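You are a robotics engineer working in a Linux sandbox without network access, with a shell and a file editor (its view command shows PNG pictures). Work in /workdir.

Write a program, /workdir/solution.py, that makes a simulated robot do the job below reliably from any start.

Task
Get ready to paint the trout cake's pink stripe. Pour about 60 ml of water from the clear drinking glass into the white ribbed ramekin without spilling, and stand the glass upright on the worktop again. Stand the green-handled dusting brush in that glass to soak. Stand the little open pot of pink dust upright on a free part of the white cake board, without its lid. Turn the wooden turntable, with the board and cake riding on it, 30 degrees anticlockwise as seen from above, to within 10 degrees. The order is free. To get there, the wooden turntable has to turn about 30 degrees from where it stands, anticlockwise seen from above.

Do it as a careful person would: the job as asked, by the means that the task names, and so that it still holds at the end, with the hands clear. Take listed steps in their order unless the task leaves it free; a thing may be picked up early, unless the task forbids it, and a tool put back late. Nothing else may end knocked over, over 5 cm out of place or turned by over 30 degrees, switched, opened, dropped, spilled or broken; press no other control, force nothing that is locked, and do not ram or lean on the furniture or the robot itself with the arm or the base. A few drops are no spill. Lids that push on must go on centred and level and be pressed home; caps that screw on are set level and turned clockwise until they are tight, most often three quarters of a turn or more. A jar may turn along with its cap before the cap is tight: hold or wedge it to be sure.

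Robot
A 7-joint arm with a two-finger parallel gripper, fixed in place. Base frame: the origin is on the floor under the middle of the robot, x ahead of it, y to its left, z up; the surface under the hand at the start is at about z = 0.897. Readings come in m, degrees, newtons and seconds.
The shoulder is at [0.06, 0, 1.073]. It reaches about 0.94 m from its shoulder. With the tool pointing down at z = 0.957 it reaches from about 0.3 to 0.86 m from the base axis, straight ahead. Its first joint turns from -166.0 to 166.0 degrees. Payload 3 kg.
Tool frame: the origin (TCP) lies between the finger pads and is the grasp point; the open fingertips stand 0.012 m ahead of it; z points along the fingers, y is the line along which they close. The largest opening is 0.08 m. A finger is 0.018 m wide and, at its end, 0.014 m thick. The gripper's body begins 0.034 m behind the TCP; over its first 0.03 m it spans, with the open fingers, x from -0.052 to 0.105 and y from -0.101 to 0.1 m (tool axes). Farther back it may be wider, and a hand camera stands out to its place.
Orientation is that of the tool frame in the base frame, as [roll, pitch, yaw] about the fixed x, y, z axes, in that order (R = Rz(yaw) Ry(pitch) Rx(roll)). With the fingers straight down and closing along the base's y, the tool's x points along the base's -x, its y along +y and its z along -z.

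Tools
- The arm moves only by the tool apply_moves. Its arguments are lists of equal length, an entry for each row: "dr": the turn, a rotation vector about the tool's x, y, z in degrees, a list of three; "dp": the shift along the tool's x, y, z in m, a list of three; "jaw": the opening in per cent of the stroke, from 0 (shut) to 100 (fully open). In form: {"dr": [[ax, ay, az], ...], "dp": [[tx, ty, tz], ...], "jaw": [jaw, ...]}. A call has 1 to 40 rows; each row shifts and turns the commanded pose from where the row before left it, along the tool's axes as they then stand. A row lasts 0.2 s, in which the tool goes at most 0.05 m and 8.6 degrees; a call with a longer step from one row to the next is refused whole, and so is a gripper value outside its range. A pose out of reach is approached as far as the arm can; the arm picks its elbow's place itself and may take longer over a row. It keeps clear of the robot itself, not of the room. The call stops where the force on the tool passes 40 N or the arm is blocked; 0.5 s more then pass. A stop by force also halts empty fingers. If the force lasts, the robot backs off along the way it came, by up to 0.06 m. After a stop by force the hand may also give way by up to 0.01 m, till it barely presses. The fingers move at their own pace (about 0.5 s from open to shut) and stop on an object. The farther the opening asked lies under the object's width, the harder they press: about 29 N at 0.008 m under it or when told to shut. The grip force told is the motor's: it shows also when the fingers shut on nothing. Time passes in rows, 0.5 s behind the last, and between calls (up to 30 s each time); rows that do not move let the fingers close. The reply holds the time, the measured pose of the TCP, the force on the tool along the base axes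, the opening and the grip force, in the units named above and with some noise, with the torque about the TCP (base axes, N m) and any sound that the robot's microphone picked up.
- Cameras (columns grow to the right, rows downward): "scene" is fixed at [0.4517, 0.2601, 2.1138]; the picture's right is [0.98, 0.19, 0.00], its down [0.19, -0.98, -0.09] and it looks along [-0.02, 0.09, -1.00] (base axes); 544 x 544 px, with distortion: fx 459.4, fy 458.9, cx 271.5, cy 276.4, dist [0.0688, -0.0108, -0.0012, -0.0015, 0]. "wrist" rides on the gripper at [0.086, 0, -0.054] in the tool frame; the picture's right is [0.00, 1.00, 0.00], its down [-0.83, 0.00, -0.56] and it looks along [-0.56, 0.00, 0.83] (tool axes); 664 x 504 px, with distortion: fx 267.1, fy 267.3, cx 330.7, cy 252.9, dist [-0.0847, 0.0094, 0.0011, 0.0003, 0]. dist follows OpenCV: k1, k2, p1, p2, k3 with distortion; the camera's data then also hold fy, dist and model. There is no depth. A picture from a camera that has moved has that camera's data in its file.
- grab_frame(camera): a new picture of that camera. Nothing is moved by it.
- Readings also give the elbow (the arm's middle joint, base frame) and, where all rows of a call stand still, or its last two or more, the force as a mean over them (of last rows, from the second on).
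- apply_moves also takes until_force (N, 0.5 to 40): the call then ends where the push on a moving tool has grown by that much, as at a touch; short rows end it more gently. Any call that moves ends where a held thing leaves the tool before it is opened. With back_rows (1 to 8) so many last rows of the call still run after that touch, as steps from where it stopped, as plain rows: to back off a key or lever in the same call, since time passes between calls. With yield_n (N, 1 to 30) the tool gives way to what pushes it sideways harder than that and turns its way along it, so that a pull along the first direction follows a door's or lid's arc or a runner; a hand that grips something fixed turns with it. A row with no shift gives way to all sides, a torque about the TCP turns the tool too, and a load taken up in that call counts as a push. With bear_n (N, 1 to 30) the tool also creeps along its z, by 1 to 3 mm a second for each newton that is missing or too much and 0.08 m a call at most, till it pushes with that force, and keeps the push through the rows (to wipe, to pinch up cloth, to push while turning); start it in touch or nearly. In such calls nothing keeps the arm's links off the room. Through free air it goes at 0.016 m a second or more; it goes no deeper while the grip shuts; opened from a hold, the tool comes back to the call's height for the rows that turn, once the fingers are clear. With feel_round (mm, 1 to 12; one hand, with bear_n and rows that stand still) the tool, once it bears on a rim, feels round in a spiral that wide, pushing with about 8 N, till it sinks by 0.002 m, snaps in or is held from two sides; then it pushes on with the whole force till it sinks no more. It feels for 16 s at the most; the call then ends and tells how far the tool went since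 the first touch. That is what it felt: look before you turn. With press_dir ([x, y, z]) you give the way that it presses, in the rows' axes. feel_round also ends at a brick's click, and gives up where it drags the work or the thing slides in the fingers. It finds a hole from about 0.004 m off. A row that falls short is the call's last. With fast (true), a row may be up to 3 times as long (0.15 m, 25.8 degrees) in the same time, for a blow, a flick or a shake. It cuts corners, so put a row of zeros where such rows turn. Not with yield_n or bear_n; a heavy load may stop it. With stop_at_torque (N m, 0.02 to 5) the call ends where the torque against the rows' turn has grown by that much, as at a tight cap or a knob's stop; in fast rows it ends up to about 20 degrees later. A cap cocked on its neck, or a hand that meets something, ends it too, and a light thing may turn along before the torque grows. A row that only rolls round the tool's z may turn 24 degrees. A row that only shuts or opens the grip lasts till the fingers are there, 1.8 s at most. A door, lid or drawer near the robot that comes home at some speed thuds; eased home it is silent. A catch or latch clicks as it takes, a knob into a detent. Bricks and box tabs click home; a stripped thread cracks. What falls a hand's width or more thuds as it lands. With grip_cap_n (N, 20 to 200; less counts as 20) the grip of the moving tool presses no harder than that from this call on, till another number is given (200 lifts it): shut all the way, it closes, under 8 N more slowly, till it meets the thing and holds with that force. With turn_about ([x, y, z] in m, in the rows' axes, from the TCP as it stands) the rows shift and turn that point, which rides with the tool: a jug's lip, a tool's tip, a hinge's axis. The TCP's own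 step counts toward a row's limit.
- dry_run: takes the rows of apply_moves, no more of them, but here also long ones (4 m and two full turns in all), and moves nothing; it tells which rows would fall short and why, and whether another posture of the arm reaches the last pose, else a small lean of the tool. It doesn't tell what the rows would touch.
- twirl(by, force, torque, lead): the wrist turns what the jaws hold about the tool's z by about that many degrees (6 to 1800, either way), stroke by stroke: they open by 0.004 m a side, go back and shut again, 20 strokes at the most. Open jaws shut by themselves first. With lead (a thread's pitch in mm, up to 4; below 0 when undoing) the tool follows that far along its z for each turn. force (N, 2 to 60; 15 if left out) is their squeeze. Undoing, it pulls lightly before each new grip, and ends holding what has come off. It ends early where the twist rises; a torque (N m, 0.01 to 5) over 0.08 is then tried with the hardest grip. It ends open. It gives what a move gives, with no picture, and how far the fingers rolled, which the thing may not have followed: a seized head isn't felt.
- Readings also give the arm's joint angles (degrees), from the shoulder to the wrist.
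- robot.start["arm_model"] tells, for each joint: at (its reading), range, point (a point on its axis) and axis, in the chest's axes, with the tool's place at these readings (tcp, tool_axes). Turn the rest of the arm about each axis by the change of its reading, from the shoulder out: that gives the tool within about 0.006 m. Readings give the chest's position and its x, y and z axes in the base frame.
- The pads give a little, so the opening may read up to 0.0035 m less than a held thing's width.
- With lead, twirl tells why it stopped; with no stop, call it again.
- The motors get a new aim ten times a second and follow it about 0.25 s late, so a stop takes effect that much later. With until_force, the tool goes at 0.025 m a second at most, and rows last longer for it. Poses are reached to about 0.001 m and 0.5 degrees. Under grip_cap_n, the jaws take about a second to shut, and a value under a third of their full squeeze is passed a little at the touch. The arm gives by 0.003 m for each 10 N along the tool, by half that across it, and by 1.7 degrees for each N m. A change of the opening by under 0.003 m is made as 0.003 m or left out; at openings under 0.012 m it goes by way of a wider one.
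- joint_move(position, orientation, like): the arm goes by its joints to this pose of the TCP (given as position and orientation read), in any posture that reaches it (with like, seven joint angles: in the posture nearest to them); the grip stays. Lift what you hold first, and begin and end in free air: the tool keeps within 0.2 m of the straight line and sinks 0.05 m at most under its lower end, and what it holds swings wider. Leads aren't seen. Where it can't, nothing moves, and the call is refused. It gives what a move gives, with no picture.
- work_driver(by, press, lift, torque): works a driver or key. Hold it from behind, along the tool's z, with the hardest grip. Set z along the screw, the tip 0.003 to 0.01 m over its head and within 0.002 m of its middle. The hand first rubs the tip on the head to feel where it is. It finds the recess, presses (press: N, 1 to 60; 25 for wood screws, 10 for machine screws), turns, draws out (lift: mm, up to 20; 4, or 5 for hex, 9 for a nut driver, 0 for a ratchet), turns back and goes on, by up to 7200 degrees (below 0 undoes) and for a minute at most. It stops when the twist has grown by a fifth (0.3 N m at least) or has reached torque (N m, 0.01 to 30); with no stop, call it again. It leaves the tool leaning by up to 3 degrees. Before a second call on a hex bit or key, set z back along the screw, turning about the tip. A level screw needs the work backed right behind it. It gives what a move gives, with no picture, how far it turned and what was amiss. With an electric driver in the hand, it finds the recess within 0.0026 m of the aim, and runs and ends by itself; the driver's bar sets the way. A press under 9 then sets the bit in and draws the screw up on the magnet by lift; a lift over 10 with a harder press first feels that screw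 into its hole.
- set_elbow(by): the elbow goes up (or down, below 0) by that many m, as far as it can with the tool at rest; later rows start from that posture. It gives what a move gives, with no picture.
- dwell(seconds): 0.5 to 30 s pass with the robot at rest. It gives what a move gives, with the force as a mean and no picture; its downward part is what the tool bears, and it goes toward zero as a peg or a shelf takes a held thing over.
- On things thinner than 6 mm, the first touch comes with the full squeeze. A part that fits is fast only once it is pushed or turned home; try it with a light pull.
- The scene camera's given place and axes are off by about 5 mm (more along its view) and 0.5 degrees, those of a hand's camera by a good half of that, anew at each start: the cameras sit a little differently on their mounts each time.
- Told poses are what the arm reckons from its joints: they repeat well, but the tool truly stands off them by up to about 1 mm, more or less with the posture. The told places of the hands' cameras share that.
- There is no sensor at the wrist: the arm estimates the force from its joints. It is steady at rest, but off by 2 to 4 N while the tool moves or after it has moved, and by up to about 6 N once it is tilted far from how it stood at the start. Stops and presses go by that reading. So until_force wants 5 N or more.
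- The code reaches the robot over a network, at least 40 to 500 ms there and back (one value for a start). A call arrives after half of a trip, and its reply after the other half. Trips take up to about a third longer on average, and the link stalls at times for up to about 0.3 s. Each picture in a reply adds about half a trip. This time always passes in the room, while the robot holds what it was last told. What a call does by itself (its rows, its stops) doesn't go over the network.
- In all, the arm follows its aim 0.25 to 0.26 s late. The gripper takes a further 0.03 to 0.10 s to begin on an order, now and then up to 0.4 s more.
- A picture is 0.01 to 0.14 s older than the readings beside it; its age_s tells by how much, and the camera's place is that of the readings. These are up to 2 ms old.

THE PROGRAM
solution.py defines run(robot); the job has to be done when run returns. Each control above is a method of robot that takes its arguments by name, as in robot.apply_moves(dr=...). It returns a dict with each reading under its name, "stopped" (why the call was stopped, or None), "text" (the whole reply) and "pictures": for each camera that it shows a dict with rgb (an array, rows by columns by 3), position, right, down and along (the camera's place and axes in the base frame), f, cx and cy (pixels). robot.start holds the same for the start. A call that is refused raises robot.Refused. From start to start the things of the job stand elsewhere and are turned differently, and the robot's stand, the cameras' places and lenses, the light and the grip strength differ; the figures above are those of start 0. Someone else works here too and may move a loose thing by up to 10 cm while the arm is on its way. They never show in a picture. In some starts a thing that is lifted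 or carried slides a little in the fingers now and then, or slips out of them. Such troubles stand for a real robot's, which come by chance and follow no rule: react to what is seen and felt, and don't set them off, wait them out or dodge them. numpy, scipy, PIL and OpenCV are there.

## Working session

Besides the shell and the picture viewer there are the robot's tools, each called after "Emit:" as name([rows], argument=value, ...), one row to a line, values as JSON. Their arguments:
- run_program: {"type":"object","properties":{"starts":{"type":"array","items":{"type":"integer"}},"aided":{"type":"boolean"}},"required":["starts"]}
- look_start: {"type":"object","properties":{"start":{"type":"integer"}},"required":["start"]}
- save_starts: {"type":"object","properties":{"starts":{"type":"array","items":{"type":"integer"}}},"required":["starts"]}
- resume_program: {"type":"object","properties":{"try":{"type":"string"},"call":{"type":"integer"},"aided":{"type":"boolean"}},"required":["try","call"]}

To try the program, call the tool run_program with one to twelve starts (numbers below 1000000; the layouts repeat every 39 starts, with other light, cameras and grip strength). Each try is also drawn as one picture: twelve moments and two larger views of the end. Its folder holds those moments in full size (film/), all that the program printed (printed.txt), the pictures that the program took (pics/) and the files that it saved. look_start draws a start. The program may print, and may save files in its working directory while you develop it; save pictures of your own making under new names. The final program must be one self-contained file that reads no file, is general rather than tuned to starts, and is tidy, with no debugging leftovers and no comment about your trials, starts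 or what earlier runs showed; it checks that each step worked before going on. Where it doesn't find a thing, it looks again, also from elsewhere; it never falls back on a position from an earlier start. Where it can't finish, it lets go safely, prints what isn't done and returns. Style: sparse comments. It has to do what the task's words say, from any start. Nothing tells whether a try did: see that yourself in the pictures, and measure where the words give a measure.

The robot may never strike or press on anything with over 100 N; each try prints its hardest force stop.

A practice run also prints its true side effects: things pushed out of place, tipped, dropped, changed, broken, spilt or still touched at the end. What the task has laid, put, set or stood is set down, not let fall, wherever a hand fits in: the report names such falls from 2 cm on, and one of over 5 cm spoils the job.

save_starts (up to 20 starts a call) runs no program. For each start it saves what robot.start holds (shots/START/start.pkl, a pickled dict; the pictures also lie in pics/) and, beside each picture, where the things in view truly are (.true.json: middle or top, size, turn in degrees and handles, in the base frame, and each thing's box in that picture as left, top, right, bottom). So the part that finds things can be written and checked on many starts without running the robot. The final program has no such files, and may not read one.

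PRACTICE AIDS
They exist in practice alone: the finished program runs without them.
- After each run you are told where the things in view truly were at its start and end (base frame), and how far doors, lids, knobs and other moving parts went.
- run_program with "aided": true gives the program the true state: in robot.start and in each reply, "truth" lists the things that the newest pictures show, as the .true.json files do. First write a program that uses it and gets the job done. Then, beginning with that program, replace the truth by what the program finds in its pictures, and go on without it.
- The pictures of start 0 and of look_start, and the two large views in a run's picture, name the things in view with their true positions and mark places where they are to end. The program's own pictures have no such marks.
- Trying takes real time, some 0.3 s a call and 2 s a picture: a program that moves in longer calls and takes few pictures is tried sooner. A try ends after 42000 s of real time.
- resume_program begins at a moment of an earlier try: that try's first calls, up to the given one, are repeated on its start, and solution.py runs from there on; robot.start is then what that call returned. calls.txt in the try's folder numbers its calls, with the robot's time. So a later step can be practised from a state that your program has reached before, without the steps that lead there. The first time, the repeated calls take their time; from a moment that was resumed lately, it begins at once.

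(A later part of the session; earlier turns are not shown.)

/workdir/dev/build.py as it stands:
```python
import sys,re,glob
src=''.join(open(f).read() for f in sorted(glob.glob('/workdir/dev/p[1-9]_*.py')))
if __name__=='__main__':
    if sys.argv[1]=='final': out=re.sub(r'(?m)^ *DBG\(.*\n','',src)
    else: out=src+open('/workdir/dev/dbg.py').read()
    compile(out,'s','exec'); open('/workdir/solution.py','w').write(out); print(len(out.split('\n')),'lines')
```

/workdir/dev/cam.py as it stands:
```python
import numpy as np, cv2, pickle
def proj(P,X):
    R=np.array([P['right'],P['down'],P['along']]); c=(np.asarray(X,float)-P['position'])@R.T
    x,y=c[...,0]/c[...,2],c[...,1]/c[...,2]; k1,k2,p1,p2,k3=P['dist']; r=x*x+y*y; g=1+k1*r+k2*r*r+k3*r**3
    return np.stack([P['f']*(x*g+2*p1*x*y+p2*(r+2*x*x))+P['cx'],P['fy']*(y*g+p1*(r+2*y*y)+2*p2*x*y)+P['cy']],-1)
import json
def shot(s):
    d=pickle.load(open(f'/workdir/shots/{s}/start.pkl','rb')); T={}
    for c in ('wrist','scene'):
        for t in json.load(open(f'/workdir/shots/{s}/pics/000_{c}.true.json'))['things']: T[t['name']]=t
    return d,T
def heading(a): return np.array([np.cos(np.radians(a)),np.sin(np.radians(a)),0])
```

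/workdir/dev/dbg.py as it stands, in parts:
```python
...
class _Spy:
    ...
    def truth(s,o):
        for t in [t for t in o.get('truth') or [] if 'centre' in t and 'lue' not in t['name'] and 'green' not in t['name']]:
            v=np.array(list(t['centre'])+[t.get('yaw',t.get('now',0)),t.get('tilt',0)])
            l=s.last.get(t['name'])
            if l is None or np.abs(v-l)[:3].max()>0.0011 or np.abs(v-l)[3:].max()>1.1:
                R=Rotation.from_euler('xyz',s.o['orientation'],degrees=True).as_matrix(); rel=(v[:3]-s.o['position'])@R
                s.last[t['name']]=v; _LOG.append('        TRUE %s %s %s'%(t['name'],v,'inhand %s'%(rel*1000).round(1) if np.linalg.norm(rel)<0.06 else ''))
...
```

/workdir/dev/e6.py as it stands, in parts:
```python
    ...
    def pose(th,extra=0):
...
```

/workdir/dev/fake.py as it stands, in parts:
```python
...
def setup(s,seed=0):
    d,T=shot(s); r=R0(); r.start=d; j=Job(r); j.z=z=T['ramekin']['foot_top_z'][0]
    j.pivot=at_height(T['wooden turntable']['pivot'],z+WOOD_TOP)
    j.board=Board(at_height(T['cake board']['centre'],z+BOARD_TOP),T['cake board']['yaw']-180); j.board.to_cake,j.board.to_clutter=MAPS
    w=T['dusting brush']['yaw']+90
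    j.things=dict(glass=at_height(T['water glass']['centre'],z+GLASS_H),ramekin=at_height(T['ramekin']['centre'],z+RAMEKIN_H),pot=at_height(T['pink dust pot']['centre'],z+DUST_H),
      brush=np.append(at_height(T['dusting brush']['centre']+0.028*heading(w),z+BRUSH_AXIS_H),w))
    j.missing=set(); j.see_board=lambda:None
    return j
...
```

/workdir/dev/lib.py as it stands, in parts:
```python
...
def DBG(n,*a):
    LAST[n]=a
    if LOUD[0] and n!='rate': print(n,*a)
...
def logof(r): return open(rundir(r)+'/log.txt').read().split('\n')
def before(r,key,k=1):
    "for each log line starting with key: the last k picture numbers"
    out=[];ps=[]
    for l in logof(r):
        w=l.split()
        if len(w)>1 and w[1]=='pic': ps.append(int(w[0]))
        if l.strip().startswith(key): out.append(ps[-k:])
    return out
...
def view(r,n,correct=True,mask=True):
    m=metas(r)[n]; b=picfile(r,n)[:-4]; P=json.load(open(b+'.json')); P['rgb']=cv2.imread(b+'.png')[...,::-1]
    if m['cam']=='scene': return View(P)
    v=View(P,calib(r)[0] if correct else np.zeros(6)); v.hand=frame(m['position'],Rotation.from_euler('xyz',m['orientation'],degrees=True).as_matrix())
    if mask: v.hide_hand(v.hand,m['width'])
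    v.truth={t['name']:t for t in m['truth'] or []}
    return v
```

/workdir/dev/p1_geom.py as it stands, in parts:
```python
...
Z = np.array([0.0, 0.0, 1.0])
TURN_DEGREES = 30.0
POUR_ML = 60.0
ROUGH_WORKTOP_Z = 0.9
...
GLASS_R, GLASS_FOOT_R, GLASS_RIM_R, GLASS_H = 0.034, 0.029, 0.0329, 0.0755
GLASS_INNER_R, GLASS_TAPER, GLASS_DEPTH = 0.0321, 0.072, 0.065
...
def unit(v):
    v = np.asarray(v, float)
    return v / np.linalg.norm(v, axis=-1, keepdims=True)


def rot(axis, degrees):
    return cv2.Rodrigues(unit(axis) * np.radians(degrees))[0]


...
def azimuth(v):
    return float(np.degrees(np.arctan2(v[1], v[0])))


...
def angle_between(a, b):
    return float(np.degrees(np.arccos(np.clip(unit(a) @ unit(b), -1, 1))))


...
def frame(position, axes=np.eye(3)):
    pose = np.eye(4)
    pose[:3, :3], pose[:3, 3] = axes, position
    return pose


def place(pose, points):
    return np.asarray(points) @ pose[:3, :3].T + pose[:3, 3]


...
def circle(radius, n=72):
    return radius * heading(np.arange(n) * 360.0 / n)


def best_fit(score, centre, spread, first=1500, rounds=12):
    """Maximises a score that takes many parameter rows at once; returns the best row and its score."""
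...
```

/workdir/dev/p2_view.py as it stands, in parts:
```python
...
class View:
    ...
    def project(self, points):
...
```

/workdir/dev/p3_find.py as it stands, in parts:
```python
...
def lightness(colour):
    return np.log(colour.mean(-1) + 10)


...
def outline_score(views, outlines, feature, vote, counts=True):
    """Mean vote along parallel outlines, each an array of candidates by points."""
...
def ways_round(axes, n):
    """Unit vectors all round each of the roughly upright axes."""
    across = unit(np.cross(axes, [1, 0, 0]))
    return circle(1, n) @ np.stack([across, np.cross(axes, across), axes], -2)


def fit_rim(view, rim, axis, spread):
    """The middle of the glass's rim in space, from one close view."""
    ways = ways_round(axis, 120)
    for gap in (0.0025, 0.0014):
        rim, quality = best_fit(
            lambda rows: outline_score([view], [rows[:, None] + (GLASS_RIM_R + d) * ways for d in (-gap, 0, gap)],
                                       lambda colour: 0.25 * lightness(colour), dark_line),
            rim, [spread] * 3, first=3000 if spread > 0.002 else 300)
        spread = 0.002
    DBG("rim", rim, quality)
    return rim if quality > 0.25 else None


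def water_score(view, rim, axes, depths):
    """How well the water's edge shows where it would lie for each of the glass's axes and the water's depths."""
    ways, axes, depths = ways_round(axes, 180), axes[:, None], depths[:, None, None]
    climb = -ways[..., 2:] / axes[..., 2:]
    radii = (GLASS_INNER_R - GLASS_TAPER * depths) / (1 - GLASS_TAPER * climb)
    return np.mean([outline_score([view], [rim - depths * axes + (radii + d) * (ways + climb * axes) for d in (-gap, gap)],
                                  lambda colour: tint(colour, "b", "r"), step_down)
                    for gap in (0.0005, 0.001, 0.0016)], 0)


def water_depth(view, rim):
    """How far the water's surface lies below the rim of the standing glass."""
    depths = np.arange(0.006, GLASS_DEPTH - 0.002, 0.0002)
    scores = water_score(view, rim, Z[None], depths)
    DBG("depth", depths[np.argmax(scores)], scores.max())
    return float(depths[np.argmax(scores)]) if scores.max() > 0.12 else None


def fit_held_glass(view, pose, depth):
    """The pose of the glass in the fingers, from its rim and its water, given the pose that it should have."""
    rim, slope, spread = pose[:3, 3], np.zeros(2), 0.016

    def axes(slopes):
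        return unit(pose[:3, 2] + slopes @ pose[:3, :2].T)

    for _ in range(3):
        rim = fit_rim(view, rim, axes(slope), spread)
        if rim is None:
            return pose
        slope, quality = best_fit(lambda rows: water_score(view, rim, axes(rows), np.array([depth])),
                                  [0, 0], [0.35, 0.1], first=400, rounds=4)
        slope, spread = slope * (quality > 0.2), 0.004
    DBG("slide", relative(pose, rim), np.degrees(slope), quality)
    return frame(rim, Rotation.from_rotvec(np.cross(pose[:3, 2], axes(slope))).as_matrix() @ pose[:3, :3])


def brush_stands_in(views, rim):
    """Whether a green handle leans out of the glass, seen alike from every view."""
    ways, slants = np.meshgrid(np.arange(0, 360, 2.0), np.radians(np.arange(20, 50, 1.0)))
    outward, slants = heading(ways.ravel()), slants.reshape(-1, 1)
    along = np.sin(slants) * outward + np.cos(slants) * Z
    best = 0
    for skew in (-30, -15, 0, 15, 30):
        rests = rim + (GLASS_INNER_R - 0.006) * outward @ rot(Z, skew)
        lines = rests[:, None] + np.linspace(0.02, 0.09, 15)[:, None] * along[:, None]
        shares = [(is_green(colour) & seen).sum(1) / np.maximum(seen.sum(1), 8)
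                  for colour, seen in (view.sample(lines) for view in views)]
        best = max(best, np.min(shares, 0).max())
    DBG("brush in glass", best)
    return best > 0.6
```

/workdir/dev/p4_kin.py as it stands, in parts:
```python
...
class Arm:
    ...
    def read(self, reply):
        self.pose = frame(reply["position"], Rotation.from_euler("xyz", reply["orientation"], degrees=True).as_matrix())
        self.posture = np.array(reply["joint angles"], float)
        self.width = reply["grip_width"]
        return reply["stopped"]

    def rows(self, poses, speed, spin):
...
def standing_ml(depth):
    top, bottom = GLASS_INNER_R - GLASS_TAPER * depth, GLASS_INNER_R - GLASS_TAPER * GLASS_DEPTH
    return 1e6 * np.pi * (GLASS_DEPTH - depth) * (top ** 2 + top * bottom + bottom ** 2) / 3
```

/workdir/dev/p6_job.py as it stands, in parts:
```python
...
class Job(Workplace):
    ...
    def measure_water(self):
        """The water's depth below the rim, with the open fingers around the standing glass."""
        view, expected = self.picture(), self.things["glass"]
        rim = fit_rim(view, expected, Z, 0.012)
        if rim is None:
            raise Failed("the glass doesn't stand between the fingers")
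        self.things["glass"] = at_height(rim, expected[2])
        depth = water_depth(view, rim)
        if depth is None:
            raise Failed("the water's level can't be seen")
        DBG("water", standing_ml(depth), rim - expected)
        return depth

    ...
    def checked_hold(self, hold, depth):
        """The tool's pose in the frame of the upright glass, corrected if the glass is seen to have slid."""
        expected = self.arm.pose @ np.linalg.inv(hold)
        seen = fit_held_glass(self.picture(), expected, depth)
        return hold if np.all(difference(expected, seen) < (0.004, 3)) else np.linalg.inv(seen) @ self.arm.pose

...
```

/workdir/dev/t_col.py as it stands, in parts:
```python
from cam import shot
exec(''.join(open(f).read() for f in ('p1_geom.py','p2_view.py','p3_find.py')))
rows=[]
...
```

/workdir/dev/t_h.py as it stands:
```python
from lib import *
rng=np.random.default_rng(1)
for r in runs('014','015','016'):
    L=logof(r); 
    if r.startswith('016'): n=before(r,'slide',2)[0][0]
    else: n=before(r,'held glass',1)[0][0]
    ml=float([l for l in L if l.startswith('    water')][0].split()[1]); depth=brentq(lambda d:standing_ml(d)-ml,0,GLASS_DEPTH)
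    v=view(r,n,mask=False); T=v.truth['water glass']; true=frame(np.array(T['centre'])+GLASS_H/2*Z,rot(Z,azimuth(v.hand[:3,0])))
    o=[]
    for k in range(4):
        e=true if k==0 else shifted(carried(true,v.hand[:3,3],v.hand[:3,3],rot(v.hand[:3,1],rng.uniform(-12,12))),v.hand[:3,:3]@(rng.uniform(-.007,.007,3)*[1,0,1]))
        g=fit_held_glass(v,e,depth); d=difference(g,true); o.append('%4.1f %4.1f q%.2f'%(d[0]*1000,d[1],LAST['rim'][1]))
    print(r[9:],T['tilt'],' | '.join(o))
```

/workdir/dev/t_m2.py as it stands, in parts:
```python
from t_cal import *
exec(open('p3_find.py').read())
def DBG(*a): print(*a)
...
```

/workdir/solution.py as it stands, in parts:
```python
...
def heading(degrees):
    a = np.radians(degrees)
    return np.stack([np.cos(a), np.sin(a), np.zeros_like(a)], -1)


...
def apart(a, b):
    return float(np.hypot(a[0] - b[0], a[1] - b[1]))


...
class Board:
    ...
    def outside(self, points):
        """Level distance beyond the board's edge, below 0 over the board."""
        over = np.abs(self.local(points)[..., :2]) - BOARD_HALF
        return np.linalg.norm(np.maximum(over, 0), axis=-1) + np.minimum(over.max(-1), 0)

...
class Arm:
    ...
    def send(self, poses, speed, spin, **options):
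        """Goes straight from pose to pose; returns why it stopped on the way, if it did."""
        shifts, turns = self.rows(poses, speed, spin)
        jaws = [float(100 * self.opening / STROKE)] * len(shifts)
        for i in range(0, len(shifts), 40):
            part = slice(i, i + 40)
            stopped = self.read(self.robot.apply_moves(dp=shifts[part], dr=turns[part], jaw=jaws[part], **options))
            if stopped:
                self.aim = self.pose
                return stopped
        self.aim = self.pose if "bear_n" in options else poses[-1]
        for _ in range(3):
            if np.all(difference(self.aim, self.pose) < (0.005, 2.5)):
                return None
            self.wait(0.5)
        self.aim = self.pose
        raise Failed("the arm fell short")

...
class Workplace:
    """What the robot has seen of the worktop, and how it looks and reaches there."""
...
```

```bash
cd /workdir/dev && cat > t_h2.py <<'E'
from lib import *
ims=[]
for r in ('016_start6464','016_start2047'):
    L=logof(r); n=before(r,'slide',2)[0][0]
    ml=float([l for l in L if l.startswith('    water')][0].split()[1]); depth=brentq(lambda d:standing_ml(d)-ml,0,GLASS_DEPTH)
    v=view(r,n,mask=False); T=v.truth['water glass']; true=frame(np.array(T['centre'])+GLASS_H/2*Z,rot(Z,azimuth(v.hand[:3,0])))
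    LOUD[0]=True; g=fit_held_glass(v,true,depth); print(angle_between(v.hand[:3,2],-Z))
    im=cv2.resize(np.clip(v.rgb,0,255).astype(np.uint8),None,fx=2,fy=2,interpolation=cv2.INTER_CUBIC)
    for P,c in((g,(255,0,0)),(true,(0,255,0))):
        for p in v.project(np.vstack([place(P,circle(GLASS_RIM_R,36)),place(P,-depth*Z)+circle(GLASS_INNER_R-GLASS_TAPER*depth,36)])): cv2.circle(im,tuple((p*2+.5).astype(int)),1,c,-1)
    ims.append(im[100:760,330:990])
cv2.imwrite('/tmp/a.png',np.hstack(ims)[...,::-1])
E
python3 t_h2.py
```

```text
rim [0.674  0.5296 1.0355] 0.7165739059448242
rim [0.6738 0.5294 1.036 ] 0.654690933227539
rim [0.6738 0.529  1.0368] 0.511991818745931
slide [ 0.0004 -0.002   0.    ] [-3.3756 -2.3803] 0.4172355086715133
35.30012325062646
rim [0.7733 0.4106 1.0344] 0.5072883605957031
rim [0.7733 0.4105 1.0343] 0.5117693901062011
rim [0.7733 0.4105 1.0342] 0.5111542383829752
slide [-0.0004 -0.0007 -0.0015] [ 0.8371 -0.2276] 0.3500698160242151
34.900125093313
```

View /tmp/a.png

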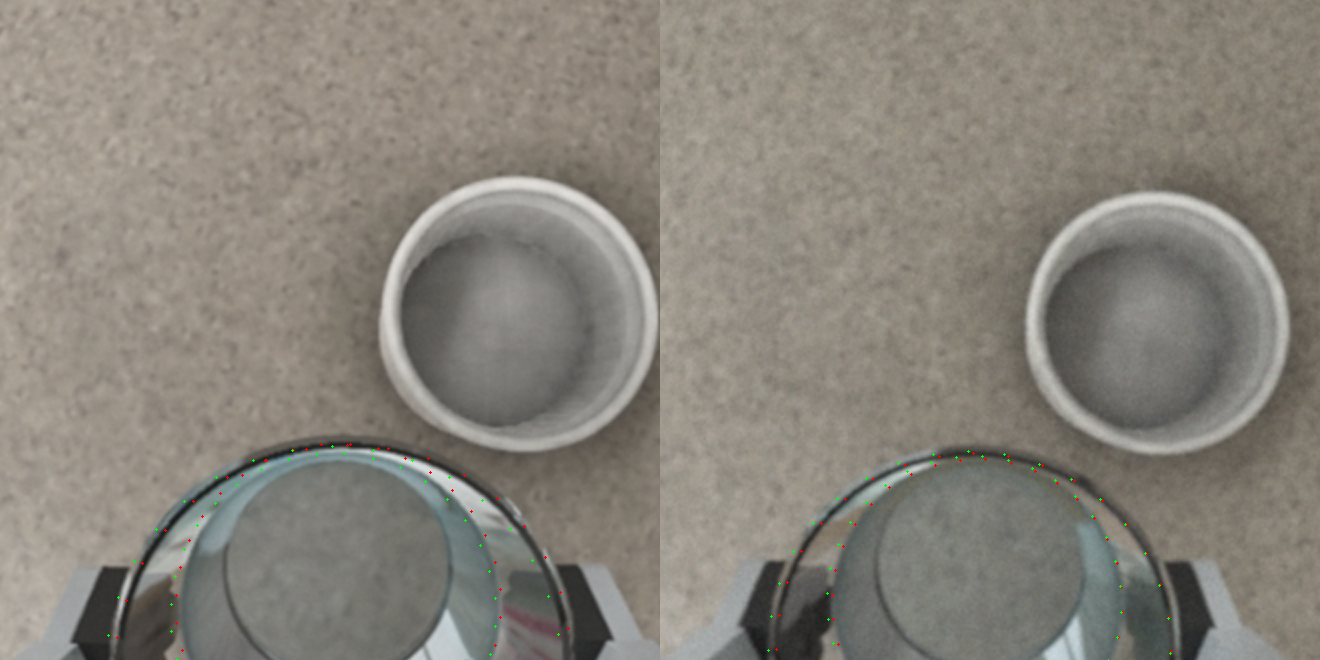

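```bash
cd /workdir/dev && cat > ed.py <<'E'
def sub(f,a,b):
    s=open(f).read(); assert s.count(a)==1,(f,a,s.count(a)); open(f,'w').write(s.replace(a,b))
def between(f,a,b,new):
    s=open(f).read(); i=s.index(a); j=s.index(b,i) if b else len(s); open(f,'w').write(s[:i]+new+s[j:])
E
python3 - <<'E'
from ed import *
f='p3_find.py'
between(f,'def fit_rim','def water_score','''def rim_score(view, rims, axes, gap):
    """How well the glass's rim shows around each of the middles and axes."""
    ways = ways_round(axes, 120)
    return outline_score([view], [rims[:, None] + (GLASS_RIM_R + d) * ways for d in (-gap, 0, gap)],
                         lambda colour: 0.25 * lightness(colour), dark_line)


def fit_rim(view, rim):
    """The middle of the standing glass's rim in space, from one close view."""
    for gap, spread, first in ((0.0025, 0.012, 3000), (0.0014, 0.002, 300)):
        rim, quality = best_fit(lambda rows: rim_score(view, rows, Z, gap), rim, [spread] * 3, first)
    DBG("rim", rim, quality)
    return rim if quality > 0.25 else None


''')
sub(f,'''def water_score(view, rim, axes, depths):
    """How well the water's edge shows where it would lie for each of the glass's axes and the water's depths."""''',
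'''def water_score(view, rims, axes, depths):
    """How well the water's edge shows where it would lie for each pose of the glass or depth of the water."""''')
sub(f,'''    return np.mean([outline_score([view], [rim - depths * axes + (radii + d) * (ways + climb * axes) for d in (-gap, gap)],''',
'''    middles, level = rims[:, None] - depths * axes, ways + climb * axes
    return np.mean([outline_score([view], [middles + (radii + d) * level for d in (-gap, gap)],''')
sub(f,'water_score(view, rim, Z[None], depths)','water_score(view, rim[None], Z[None], depths)')
between(f,'def fit_held_glass','def brush_stands_in','''def fit_held_glass(view, pose, depth):
    """The pose of the glass in the fingers, from its rim and its water, given the upright pose that it should have."""
    def rims_and_axes(rows):
        return place(pose, rows[..., :3]), unit(pose[:3, 2] + rows[..., 3:] @ pose[:3, :2].T)

    def score(rows, gap):
        rims, axes = rims_and_axes(rows)
        return (rim_score(view, rims, axes, gap) + water_score(view, rims, axes, np.array([depth]))
                - np.linalg.norm(rows * [5, 5, 5, 0.5, 1], axis=1))

    slide, _ = best_fit(lambda rows: score(rows, 0.0025), np.zeros(5), [0.014, 0.003, 0.012, 0.3, 0.02], first=4000)
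    slide, quality = best_fit(lambda rows: score(rows, 0.0014), slide, [0.002, 0.002, 0.002, 0.06, 0.06], first=800)
    DBG("slide", slide[:3], np.degrees(slide[3:]), quality)
    rim, axis = rims_and_axes(slide * (quality > 0.55))
    return frame(rim, Rotation.from_rotvec(np.cross(pose[:3, 2], axis)).as_matrix() @ pose[:3, :3])


''')
E
sed -i "s/LAST\['rim'\]\[1\]/LAST['slide'][2]/" t_h.py; time python3 t_h.py
```

```text
0 0  2.3  0.4 q1.30 |  2.3  0.5 q1.26 |  2.3  0.8 q1.28 |  2.4  0.3 q1.29
14 0  1.5  0.3 q1.11 |  1.6  0.5 q1.08 |  1.6  0.5 q1.04 |  1.5  0.6 q1.06
27 1  1.7  0.4 q1.33 |  1.7  0.4 q1.24 |  1.8  2.3 q1.28 |  1.7  0.6 q1.30
37 0  0.6  0.2 q1.28 |  0.6  0.6 q1.19 |  0.6  0.2 q1.25 |  0.6  0.4 q1.21
38 0  0.9  0.1 q1.19 |  0.9  0.2 q1.11 |  0.9  0.2 q1.12 |  0.9  0.4 q1.11
7 1  2.4  0.5 q1.12 |  2.4  2.2 q1.08 |  2.5  1.3 q1.06 |  2.6  1.4 q1.07
1 0  2.3  0.1 q1.21 |  2.3  0.8 q1.13 |  2.4  0.4 q1.17 |  2.3  0.6 q1.18
10 1  2.9  0.5 q1.11 |  2.9  0.4 q1.04 |  2.9  1.2 q1.09 |  2.9  1.0 q1.10
11 1  1.9  0.4 q1.19 |  1.9  0.7 q1.11 |  1.9  0.7 q1.16 |  1.9  0.8 q1.12
12 0  1.3  0.1 q1.33 |  1.5  1.4 q1.22 |  1.2  1.2 q1.28 |  1.2  1.5 q1.31
15 0  2.7  0.5 q1.44 |  2.7  1.4 q1.42 |  2.7  0.6 q1.43 |  2.7  0.6 q1.41
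2 1  2.3  0.1 q1.28 |  2.5  1.3 q1.19 |  2.4  0.4 q1.25 |  2.2  2.3 q1.22
25 0  1.3  0.2 q1.19 |  1.3  0.3 q1.16 |  1.3  0.4 q1.17 |  1.3  0.3 q1.14
3 1  2.8  0.9 q1.14 |  2.8  1.2 q1.09 |  2.8  0.9 q1.11 |  2.8  1.0 q1.13
4 0  2.5  0.2 q1.25 |  2.6  0.5 q1.18 |  2.4  0.7 q1.24 |  2.6  0.6 q1.16
6 0  3.8  0.8 q1.12 |  3.8  2.3 q1.10 |  3.8  3.3 q1.05 |  3.9  2.4 q1.08
8 3  1.6  0.6 q1.34 |  1.8  2.6 q1.32 |  1.7  2.1 q1.33 |  1.5  1.2 q1.33
9 0  1.4  0.1 q1.09 |  1.4  0.3 q1.02 |  1.4  0.2 q1.03 |  1.4  0.1 q1.07
1013 0  1.6  0.3 q1.35 |  1.6  0.5 q1.26 |  1.6  0.3 q1.28 |  1.6  0.3 q1.28
10808 1  0.9  0.4 q1.05 |  0.9  0.9 q0.96 |  0.9  0.8 q1.01 |  0.9  0.7 q1.00
2047 0  1.6  0.5 q0.85 |  1.9  1.8 q0.79 |  1.9  1.6 q0.81 |  1.6  0.6 q0.79
3101 0  2.4  0.4 q1.14 |  2.5  0.8 q1.13 |  2.6  1.2 q1.06 |  2.5  1.0 q1.10
4222 0  2.9  0.7 q1.43 |  2.7  1.0 q1.37 |  2.7  1.0 q1.39 |  2.9  1.3 q1.40
5333 0  1.2  0.2 q1.25 |  1.4  0.9 q1.17 |  1.2  0.2 q1.24 |  1.2  0.2 q1.15
6464 0  1.8  0.3 q1.09 |  1.8  0.5 q1.05 |  1.9  0.1 q0.99 |  1.8  0.3 q1.06
7575 0  0.5  0.6 q1.19 |  0.5  0.9 q1.16 |  0.5  0.8 q1.19 |  0.4  0.4 q1.11
8686 0  2.6  0.5 q1.39 |  2.6  0.4 q1.36 |  2.7  0.4 q1.35 |  2.6  0.6 q1.33
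9797 0  1.6  0.1 q1.37 |  1.6  0.3 q1.33 |  1.6  0.4 q1.28 |  1.7  0.4 q1.31
real	1m52.197s
user	1m37.140s
sys	0m14.729s
```

```bash
cd /workdir/dev && python3 - <<'E'
from ed import *
sub('p6_job.py','fit_rim(view, expected, Z, 0.012)','fit_rim(view, expected)')
sub('p6_job.py','(0.004, 3))','(0.005, 2.5))')
sub('p1_geom.py','POUR_ML = 60.0','POUR_ML, POUR_SLACK_ML = 60.0, 7.0')
sub('fake.py','j.see_board=lambda:None','j.see_board=lambda:None; j.locate=lambda n:None')
E
python3 build.py dbg && python3 -m pyflakes ../solution.py; python3 fake.py 20 27 37
```

```text
1428 lines
20  11 1.9 0 15 0 s0|283 2.3 -90 L35 -75 25  s7  |205 2.6 20 90 r41 90 0.125 s-1|116 0.9 L6 280 s-1           19s
27  11 1.8 0 15 0 s0| 15 6.3 -65 L55 -90 65  s-53|151 2.5 5 -30 r41 -30 0.125 s-0|173 0.8 L6 240 s-1           13s
37  12 1.8 0 15 0 s-|324 2.2 -120 L35 -75 -25  s4|222 2.7 5 -60 r41 15 0.125 s21|310 3.9 B0 60 s0             25s
python3.13: No module named pyflakes
```

Emit:
run_program(starts=[3101,4222,8686,11016,12017,13021,14060,15038], aided=true)

```text
start 3101: the program ran to its end; ended at 242 s after 137 calls; force stops 0; side effects: none; picture: runs/017_start3101/film.png
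truly, at the start (base frame, m): water glass middle [0.492, -0.303, 0.943], turned 97.0 degrees; ramekin middle [0.682, -0.266, 0.929], turned 5.0 degrees; dusting brush middle [0.474, -0.172, 0.912], turned 10.0 degrees; pink dust pot middle [0.507, -0.468, 0.92], turned -60.0 degrees; cake board middle [0.691, 0.123, 0.948], turned 122.0 degrees; wooden turntable middle [0.642, 0.138, 0.933], turned to -0.0 degrees (shut 0.0, open 360.0); flat brush middle [0.59, -0.398, 0.909], turned -79.0 degrees; pink pot lid middle [0.58, -0.448, 0.909], turned 97.0 degrees
truly, at the end (base frame, m): water glass middle [0.492, -0.314, 0.943], turned 101.0 degrees; ramekin middle [0.682, -0.266, 0.929], turned 5.0 degrees; island worktop top [0.818, 0.108, 0.906], turned 97.0 degrees; dusting brush middle [0.508, -0.28, 1.0], turned 175.0 degrees; pink dust pot middle [0.587, 0.353, 0.968], turned -25.0 degrees; cake board middle [0.693, 0.149, 0.948], turned 151.0 degrees; wooden turntable middle [0.642, 0.138, 0.933], turned to 29.4 degrees (shut 0.0, open 360.0); flat brush middle [0.59, -0.398, 0.909], turned -79.0 degrees; pink pot lid middle [0.58, -0.448, 0.909], turned 97.0 degrees; green pot lid middle [0.685, -0.004, 0.956], turned 147.0 degrees; green dust pot middle [0.744, -0.001, 0.968], turned 67.0 degrees; mixing dish middle [0.679, -0.522, 0.913], turned 97.0 degrees; work sheet middle [0.626, -0.544, 0.906], its own corners [[0.806, -0.713, 0.906], [0.732, -0.32, 0.906], [0.447, -0.374, 0.906], [0.521, -0.767, 0.906]], 100% lying open
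truly, parts that move: wooden turntable turns from 0 (shut) to 360 (open) degrees: -0 at the start, -0 to 29.7 on the way, 29.4 at the end
Done: turn the turntable
Done: pour the water
Done: stand the pink dust on the board
Done: stand the brush in the glass
Done: take the hand clear
[] ['109.3', '50.28']

start 4222: the program ran to its end; ended at 251 s after 140 calls; force stops 0; side effects: none; picture: runs/017_start4222/film.png
truly, at the start (base frame, m): water glass middle [0.639, 0.081, 0.937], turned -51.0 degrees; ramekin middle [0.935, 0.152, 0.923], turned 3.0 degrees; dusting brush middle [0.505, 0.128, 0.906], turned 43.0 degrees; pink dust pot middle [0.772, -0.133, 0.914], turned 155.0 degrees; cake board middle [0.523, 0.493, 0.942], turned 155.0 degrees; wooden turntable middle [0.473, 0.479, 0.927], turned to -0.0 degrees (shut 0.0, open 360.0); green pot lid middle [0.526, 0.341, 0.95], turned 151.0 degrees; trout cake middle [0.515, 0.484, 0.988], turned 155.0 degrees; green dust pot middle [0.585, 0.348, 0.962], turned 71.0 degrees; blue dust pot middle [0.669, 0.307, 0.962], turned 97.0 degrees; blue pot lid middle [0.658, 0.36, 0.95], turned 150.0 degrees
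truly, at the end (base frame, m): water glass middle [0.639, 0.081, 0.937], turned -51.0 degrees; ramekin middle [0.935, 0.152, 0.923], turned 3.0 degrees; dusting brush middle [0.641, 0.119, 0.994], turned 180.0 degrees; pink dust pot middle [0.693, 0.377, 0.962], turned -163.0 degrees; cake board middle [0.509, 0.515, 0.942], turned -176.0 degrees; wooden turntable middle [0.473, 0.479, 0.927], turned to 28.9 degrees (shut 0.0, open 360.0); flat brush middle [0.726, 0.003, 0.903], turned -44.0 degrees; green pot lid middle [0.586, 0.383, 0.95], turned -180.0 degrees; green dust pot middle [0.634, 0.418, 0.962], turned 100.0 degrees; pink pot lid middle [0.746, -0.044, 0.903], turned 130.0 degrees; blue dust pot middle [0.728, 0.423, 0.962], turned 126.0 degrees; blue pot lid middle [0.693, 0.465, 0.95], turned 179.0 degrees
truly, parts that move: wooden turntable turns from 0 (shut) to 360 (open) degrees: -0 at the start, -0 to 28.9 on the way, 28.9 at the end
Done: turn the turntable
Done: pour the water
Done: stand the pink dust on the board
Done: stand the brush in the glass
Done: take the hand clear
[] ['109.9', '50.81']

start 8686: the program ran to its end; ended at 297 s after 136 calls; force stops 0; side effects: none; picture: runs/017_start8686/film.png
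truly, at the start (base frame, m): water glass middle [0.593, 0.153, 0.929], turned 142.0 degrees; ramekin middle [0.693, 0.278, 0.915], turned 142.0 degrees; dusting brush middle [0.488, 0.232, 0.898], turned 54.0 degrees; pink dust pot middle [0.927, -0.088, 0.906], turned 149.0 degrees; cake board middle [0.434, 0.594, 0.934], turned 167.0 degrees; wooden turntable middle [0.388, 0.57, 0.919], turned to -0.0 degrees (shut 0.0, open 360.0); trout cake middle [0.428, 0.584, 0.979], turned 167.0 degrees; green pot lid middle [0.468, 0.445, 0.942], turned 162.0 degrees; green dust pot middle [0.524, 0.464, 0.954], turned 83.0 degrees
truly, at the end (base frame, m): water glass middle [0.602, 0.141, 0.929], turned 137.0 degrees; ramekin middle [0.693, 0.278, 0.915], turned 142.0 degrees; dusting brush middle [0.588, 0.176, 0.986], turned -155.0 degrees; pink dust pot middle [0.196, 0.682, 0.954], turned 174.0 degrees; cake board middle [0.416, 0.614, 0.934], turned -164.0 degrees; wooden turntable middle [0.388, 0.57, 0.919], turned to 29.5 degrees (shut 0.0, open 360.0); flat brush middle [0.73, 0.154, 0.895], turned -31.0 degrees; pink pot lid middle [0.758, 0.111, 0.895], turned 142.0 degrees; green pot lid middle [0.519, 0.501, 0.942], turned -168.0 degrees; green dust pot middle [0.559, 0.545, 0.954], turned 112.0 degrees
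truly, parts that move: wooden turntable turns from 0 (shut) to 360 (open) degrees: -0 at the start, -0 to 29.7 on the way, 29.5 at the end
Done: turn the turntable
Done: pour the water
Done: stand the pink dust on the board
Done: stand the brush in the glass
Done: take the hand clear
[] ['109.3', '55.02']

start 11016: the program ran to its end; ended at 301 s after 134 calls; force stops 0; side effects: none; picture: runs/017_start11016/film.png
truly, at the start (base frame, m): water glass middle [0.497, -0.263, 0.941], turned 94.0 degrees; ramekin middle [0.849, -0.29, 0.926], turned 48.0 degrees; dusting brush middle [0.485, -0.132, 0.91], turned 7.0 degrees; pink dust pot middle [0.577, -0.57, 0.918], turned -67.0 degrees; cake board middle [0.716, 0.153, 0.945], turned 119.0 degrees; wooden turntable middle [0.667, 0.17, 0.93], turned to -0.0 degrees (shut 0.0, open 360.0); green pot lid middle [0.628, 0.027, 0.954], turned 115.0 degrees; green dust pot middle [0.68, -0.001, 0.966], turned 35.0 degrees; blue dust pot middle [0.723, -0.085, 0.966], turned 61.0 degrees
truly, at the end (base frame, m): water glass middle [0.496, -0.273, 0.941], turned 94.0 degrees; ramekin middle [0.849, -0.29, 0.926], turned 48.0 degrees; dusting brush middle [0.51, -0.238, 0.997], turned 158.0 degrees; pink dust pot middle [0.784, -0.04, 0.966], turned -82.0 degrees; cake board middle [0.718, 0.179, 0.945], turned 149.0 degrees; wooden turntable middle [0.667, 0.17, 0.93], turned to 29.5 degrees (shut 0.0, open 360.0); flat brush middle [0.59, -0.364, 0.907], turned -80.0 degrees; pink pot lid middle [0.578, -0.413, 0.906], turned 94.0 degrees; green pot lid middle [0.703, 0.027, 0.954], turned 144.0 degrees; green dust pot middle [0.763, 0.027, 0.966], turned 65.0 degrees
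truly, parts that move: wooden turntable turns from 0 (shut) to 360 (open) degrees: -0 at the start, -0 to 29.6 on the way, 29.5 at the end
Done: turn the turntable
Done: pour the water
Done: stand the pink dust on the board
Done: stand the brush in the glass
Done: take the hand clear
[] ['110.5', '51.33']

start 12017: the program ran to its end; ended at 255 s after 135 calls; force stops 0; side effects: none; picture: runs/017_start12017/film.png
truly, at the start (base frame, m): water glass middle [0.566, 0.07, 0.942], turned 130.0 degrees; ramekin middle [0.763, 0.256, 0.928], turned -136.0 degrees; dusting brush middle [0.479, 0.168, 0.911], turned 43.0 degrees; pink dust pot middle [0.815, -0.139, 0.919], turned -100.0 degrees; cake board middle [0.498, 0.534, 0.947], turned 155.0 degrees; wooden turntable middle [0.448, 0.52, 0.932], turned to -0.0 degrees (shut 0.0, open 360.0); trout cake middle [0.49, 0.525, 0.993], turned 155.0 degrees; green pot lid middle [0.501, 0.381, 0.955], turned 151.0 degrees; green dust pot middle [0.56, 0.389, 0.967], turned 71.0 degrees; blue pot lid middle [0.633, 0.4, 0.955], turned 150.0 degrees; blue dust pot middle [0.644, 0.347, 0.967], turned 97.0 degrees
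truly, at the end (base frame, m): water glass middle [0.573, 0.061, 0.942], turned 130.0 degrees; ramekin middle [0.763, 0.256, 0.928], turned -136.0 degrees; dusting brush middle [0.563, 0.097, 0.999], turned -164.0 degrees; pink dust pot middle [0.667, 0.421, 0.967], turned -11.0 degrees; cake board middle [0.485, 0.556, 0.947], turned -176.0 degrees; wooden turntable middle [0.448, 0.52, 0.932], turned to 29.2 degrees (shut 0.0, open 360.0); flat brush middle [0.7, 0.044, 0.908], turned -45.0 degrees; pink pot lid middle [0.719, -0.004, 0.908], turned 130.0 degrees; green pot lid middle [0.562, 0.425, 0.955], turned -180.0 degrees; green dust pot middle [0.61, 0.46, 0.967], turned 100.0 degrees
truly, parts that move: wooden turntable turns from 0 (shut) to 360 (open) degrees: -0 at the start, -0 to 29.3 on the way, 29.2 at the end
Done: turn the turntable
Done: pour the water
Done: stand the pink dust on the board
Done: stand the brush in the glass
Done: take the hand clear
[] ['109.9', '51.86']

start 13021: the program ran to its end; ended at 291 s after 135 calls; force stops 0; side effects: none; picture: runs/017_start13021/film.png
truly, at the start (base frame, m): water glass middle [0.445, 0.163, 0.937], turned 129.0 degrees; ramekin middle [0.625, 0.341, 0.922], turned 36.0 degrees; dusting brush middle [0.361, 0.264, 0.906], turned 41.0 degrees; pink dust pot middle [0.831, -0.042, 0.914], turned -138.0 degrees; cake board middle [0.39, 0.629, 0.941], turned 154.0 degrees; wooden turntable middle [0.34, 0.616, 0.926], turned to -0.0 degrees (shut 0.0, open 360.0); green pot lid middle [0.389, 0.477, 0.95], turned 149.0 degrees; green dust pot middle [0.448, 0.482, 0.962], turned 70.0 degrees
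truly, at the end (base frame, m): water glass middle [0.451, 0.154, 0.937], turned 129.0 degrees; ramekin middle [0.625, 0.341, 0.922], turned 36.0 degrees; dusting brush middle [0.43, 0.186, 0.994], turned -151.0 degrees; pink dust pot middle [0.553, 0.513, 0.962], turned 166.0 degrees; cake board middle [0.377, 0.652, 0.941], turned -177.0 degrees; wooden turntable middle [0.34, 0.616, 0.926], turned to 29.2 degrees (shut 0.0, open 360.0); flat brush middle [0.578, 0.134, 0.903], turned -48.0 degrees; pink pot lid middle [0.596, 0.086, 0.902], turned 129.0 degrees; green pot lid middle [0.451, 0.518, 0.95], turned 179.0 degrees; green dust pot middle [0.499, 0.552, 0.962], turned 99.0 degrees
truly, parts that move: wooden turntable turns from 0 (shut) to 360 (open) degrees: -0 at the start, -0 to 29.2 on the way, 29.2 at the end
Done: turn the turntable
Done: pour the water
Done: stand the pink dust on the board
Done: stand the brush in the glass
Done: take the hand clear
[] ['109.3', '50.81']

start 14060: the program ran to its end; ended at 254 s after 136 calls; force stops 0; side effects: none; picture: runs/017_start14060/film.png
truly, at the start (base frame, m): water glass middle [0.134, -0.562, 0.928], turned 52.0 degrees; ramekin middle [0.294, -0.671, 0.914], turned -40.0 degrees; dusting brush middle [0.214, -0.457, 0.897], turned -35.0 degrees; pink dust pot middle [0.027, -0.689, 0.905], turned -105.0 degrees; cake board middle [0.576, -0.402, 0.933], turned 77.0 degrees; wooden turntable middle [0.551, -0.357, 0.918], turned to -0.0 degrees (shut 0.0, open 360.0); green pot lid middle [0.427, -0.436, 0.941], turned 73.0 degrees; green dust pot middle [0.446, -0.492, 0.953], turned -7.0 degrees; blue dust pot middle [0.422, -0.583, 0.953], turned 19.0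 degrees; blue pot lid middle [0.472, -0.562, 0.941], turned 72.0 degrees; trout cake middle [0.565, -0.396, 0.979], turned 77.0 degrees; flat brush middle [0.135, -0.699, 0.894], turned -124.0 degrees
truly, at the end (base frame, m): water glass middle [0.128, -0.57, 0.928], turned 52.0 degrees; ramekin middle [0.294, -0.671, 0.914], turned -40.0 degrees; island worktop top [0.655, -0.502, 0.891], turned 52.0 degrees; dusting brush middle [0.163, -0.559, 0.985], turned 103.0 degrees; pink dust pot middle [0.665, -0.164, 0.953], turned -72.0 degrees; cake board middle [0.595, -0.385, 0.933], turned 106.0 degrees; wooden turntable middle [0.551, -0.357, 0.918], turned to 29.1 degrees (shut 0.0, open 360.0); flat brush middle [0.135, -0.699, 0.894], turned -124.0 degrees; pink pot lid middle [0.093, -0.727, 0.894], turned 52.0 degrees; green pot lid middle [0.481, -0.487, 0.941], turned 102.0 degrees; green dust pot middle [0.525, -0.526, 0.953], turned 22.0 degrees; mixing dish middle [0.111, -0.85, 0.898], turned 52.0 degrees; work sheet middle [0.058, -0.827, 0.891], its own corners [[0.066, -1.074, 0.892], [0.291, -0.744, 0.891], [0.051, -0.58, 0.891], [-0.174, -0.911, 0.891]], 100% lying open
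truly, parts that move: wooden turntable turns from 0 (shut) to 360 (open) degrees: -0 at the start, -0 to 29.4 on the way, 29.1 at the end
Done: turn the turntable
Done: pour the water
Done: stand the pink dust on the board
Done: stand the brush in the glass
Done: take the hand clear
[] ['109.3', '49.76']

start 15038: the program ran to its end; ended at 304 s after 137 calls; force stops 0; side effects: none; picture: runs/017_start15038/film.png
truly, at the start (base frame, m): water glass middle [0.486, -0.281, 0.94], turned 96.0 degrees; ramekin middle [0.771, -0.237, 0.926], turned -95.0 degrees; dusting brush middle [0.468, -0.15, 0.909], turned 9.0 degrees; pink dust pot middle [0.467, -0.48, 0.917], turned 175.0 degrees; cake board middle [0.687, 0.143, 0.945], turned 121.0 degrees; wooden turntable middle [0.638, 0.158, 0.93], turned to -0.0 degrees (shut 0.0, open 360.0)
truly, at the end (base frame, m): water glass middle [0.486, -0.291, 0.94], turned 96.0 degrees; ramekin middle [0.771, -0.237, 0.926], turned -95.0 degrees; dusting brush middle [0.499, -0.256, 0.997], turned 154.0 degrees; pink dust pot middle [0.58, 0.375, 0.965], turned -144.0 degrees; cake board middle [0.689, 0.169, 0.945], turned 151.0 degrees; wooden turntable middle [0.638, 0.159, 0.93], turned to 29.3 degrees (shut 0.0, open 360.0); flat brush middle [0.582, -0.375, 0.906], turned -78.0 degrees; pink pot lid middle [0.572, -0.427, 0.906], turned 96.0 degrees; green pot lid middle [0.68, 0.017, 0.953], turned 146.0 degrees; green dust pot middle [0.739, 0.019, 0.965], turned 67.0 degrees
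truly, parts that move: wooden turntable turns from 0 (shut) to 360 (open) degrees: -0 at the start, -0 to 29.4 on the way, 29.3 at the end
Done: turn the turntable
Done: pour the water
Done: stand the pink dust on the board
Done: stand the brush in the glass
Done: take the hand clear
[] ['109.3', '50.81']
```

```bash
cd /workdir/dev && python3 summ.py 017 | cut -c1-300; for r in 017_start8686 017_start3101; do echo $r; sed -n '/take glass/,$p' ../runs/$r/log.txt | grep  "inhand\|slide\|take" | cut -c1-120 | head -32; done
```

```text
017_start11016 rest 0.3 wood 0.2 ml 111/51 lower 0.4/0.5/-1.0 in 1.00 cpu 23
017_start12017 rest 0.6 wood 0.0 ml 110/52 lower 0.2/-0.1/-1.1 in 1.00 cpu 25
017_start13021 rest 0.6 wood 0.4 ml 109/51 lower 0.2/-0.9/-0.7 in 1.00 cpu 30
017_start14060 rest 0.7 wood 0.8 ml 109/50 lower 0.8/-0.0/-0.5 in 1.00 cpu 28
017_start15038 rest 0.2 wood 0.6 ml 109/51 lower -0.2/-0.7/-0.3 in 1.00 cpu 28
017_start3101 rest 0.7 wood 0.6 ml 109/50 lower 0.5/0.0/-0.5 in 1.00 cpu 29
017_start4222 rest 0.4 wood 0.0 ml 110/51 lower -0.2/-0.1/-1.2 in 1.00 cpu 25
017_start8686 rest -0.4 wood 0.7 ml 109/55 lower 0.3/-0.3/-0.6 in 1.00 cpu 23
      57:slide glass [4 0 1] tilt 1; 87:off pot 5
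017_start8686
    take glass 0.0662
        TRUE water glass [  0.593   0.153   0.941 142.      0.   ] inhand [-10.5  -0.1  20.5]
        TRUE water glass [  0.593   0.153   0.992 142.      0.   ] inhand [-10.3  -0.4  20.3]
        TRUE water glass [   0.637    0.352    0.993 -170.       0.   ] inhand [-9.5  0.3 20.2]
    slide [ 0.0003  0.     -0.0022] [ 0.2778 -0.1028] 1.1561
        TRUE water glass [   0.671    0.306    0.989 -169.      21.   ] inhand [-10.4  -0.   20. ]
        TRUE water glass [   0.673    0.304    0.989 -170.      18.   ] inhand [-9.2 -0.1 20.3]
        TRUE water glass [   0.64     0.351    0.993 -176.       1.   ] inhand [-6.3 -0.4 21.5]
        TRUE water glass [  0.602   0.143   0.955 137.      2.   ] inhand [-7.  -0.6 21.7]
        TRUE water glass [  0.601   0.143   0.936 137.      2.   ] inhand [-7.2 -0.2 21.5]
        TRUE water glass [  0.602   0.142   0.93  137.      1.   ] inhand [-6.5 -0.8 21.7]
    take pot 0.0283
        TRUE pink dust pot [  0.926  -0.088   0.926 149.      0.   ] inhand [-2.5  0.4  3.7]
        TRUE pink dust pot [  0.374   0.492   1.077 167.      1.   ] inhand [-1.9  0.3  3.2]
        TRUE pink dust pot [  0.195   0.682   0.999 173.      1.   ] inhand [-1.9 -0.   3.7]
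        TRUE pink dust pot [  0.195   0.681   0.959 173.      1.   ] inhand [-1.9 -0.1  4.1]
        TRUE pink dust pot [  0.196   0.682   0.954 174.      0.   ] inhand [-1.1 -0.7  3.9]
    take brush 0.0099
        TRUE dusting brush [ 0.488  0.233  0.917 55.    92.   ] inhand [11.  -0.2  8.7]
        TRUE dusting brush [ 0.489  0.232  1.067 55.    92.   ] inhand [10.8 -0.8  9.4]
        TRUE dusting brush [   0.583    0.018    1.098 -155.      72.   ] inhand [11.3  0.   8.4]
        TRUE dusting brush [   0.585    0.181    1.095 -155.      24.   ] inhand [10.8  0.1  8.6]
        TRUE dusting brush [   0.588    0.172    0.992 -155.      30.   ] inhand [11.6  0.6  9.3]
        TRUE dusting brush [   0.588    0.176    0.986 -155.      36.   ] inhand [14.7 -1.3 15.9]
017_start3101
    take glass 0.0668
        TRUE water glass [ 0.492 -0.302  0.955 97.     0.   ] inhand [-10.9  -0.1  19.7]
        TRUE water glass [ 0.493 -0.302  1.007 97.     0.   ] inhand [-10.9  -0.6  19.1]
        TRUE water glass [  0.695  -0.175   1.006 149.      0.   ] inhand [-10.8  -0.8  19.3]
    slide [-0.0007 -0.0006 -0.0015] [ 0.3592 -0.1273] 1.2252
        TRUE water glass [  0.688  -0.233   1.004 150.     21.   ] inhand [-11.8  -1.1  20. ]
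        TRUE water glass [  0.694  -0.175   1.006 149.      0.   ] inhand [-10.9  -0.3  19.9]
        TRUE water glass [  0.491  -0.313   0.968 101.      0.   ] inhand [-9.7  0.4 20.5]
        TRUE water glass [  0.492  -0.314   0.949 101.      0.   ] inhand [-9.7 -0.6 20.4]
        TRUE water glass [  0.492  -0.314   0.943 101.      0.   ] inhand [-10.4  -0.2  20.3]
    take pot 0.0284
        TRUE pink dust pot [  0.506  -0.468   0.94  -60.      0.   ] inhand [-2.7 -0.3  3.9]
        TRUE pink dust pot [  0.582   0.306   1.092 -27.      0.   ] inhand [-2.8  1.   3.5]
        TRUE pink dust pot [  0.587   0.353   1.014 -25.      0.   ] inhand [-2.9  0.4  3. ]
        TRUE pink dust pot [  0.587   0.353   0.975 -25.      0.   ] inhand [-3.1  0.1  3.3]
        TRUE pink dust pot [  0.587   0.353   0.968 -25.      0.   ] inhand [-2.5  1.   3.4]
    take brush 0.0100
        TRUE dusting brush [ 0.474 -0.171  0.932 10.    92.   ] inhand [12.5  0.8  8.7]
        TRUE dusting brush [ 0.474 -0.171  1.082 10.    92.   ] inhand [12.5  0.5  8.9]
        TRUE dusting brush [  0.381  -0.377   1.111 157.     70.   ] inhand [10.9 -0.6  9.7]
        TRUE dusting brush [  0.509  -0.276   1.109 165.     23.   ] inhand [11.2 -0.2 10.6]
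        TRUE dusting brush [  0.505  -0.284   1.007 165.     27.   ] inhand [11.  -0.1 10.3]
        TRUE dusting brush [  0.508  -0.28    1.    175.     36.   ] inhand [13.6 -1.3 18.6]
```

View /workdir/runs/017_start8686/film.png

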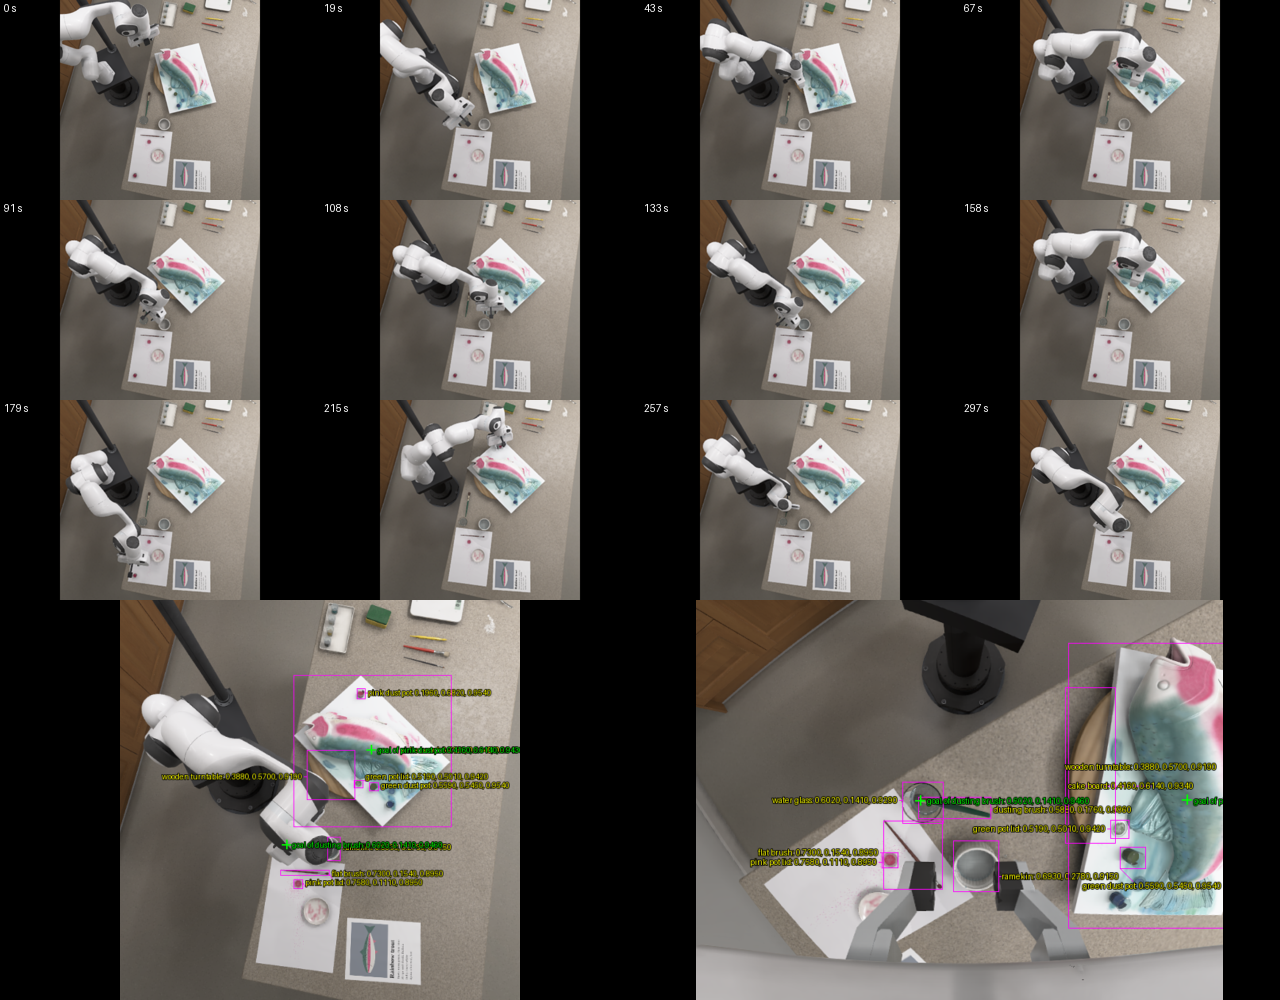

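```bash
cd /workdir/dev && mkdir -p bak017 && cp p?_*.py bak017/ && cat > emu.py <<'E'

_rng=np.random.default_rng(); _done=set(); _loc=Workplace.locate
def _locate(self,name):
    _loc(self,name)
    if name not in _done:
        _done.add(name)
        for n in dict(glass=['glass','ramekin'],pot=['pot'],brush=['brush','glass']).get(name,[]):
            for _ in range(50):
                d=_rng.uniform(0.06,0.1)*heading(_rng.uniform(0,360)); p=self.things[n][:3]+d
                if self.board.outside(p)>0.08 and all(apart(p,q)>0.1 for k,q in self.things.items() if k!=n): break
            self.things[n][:3]+=d; DBG('EMU',n,d)
Workplace.locate=_locate
E
python3 build.py dbg && cat emu.py >> ../solution.py
```

```text
1428 lines
```

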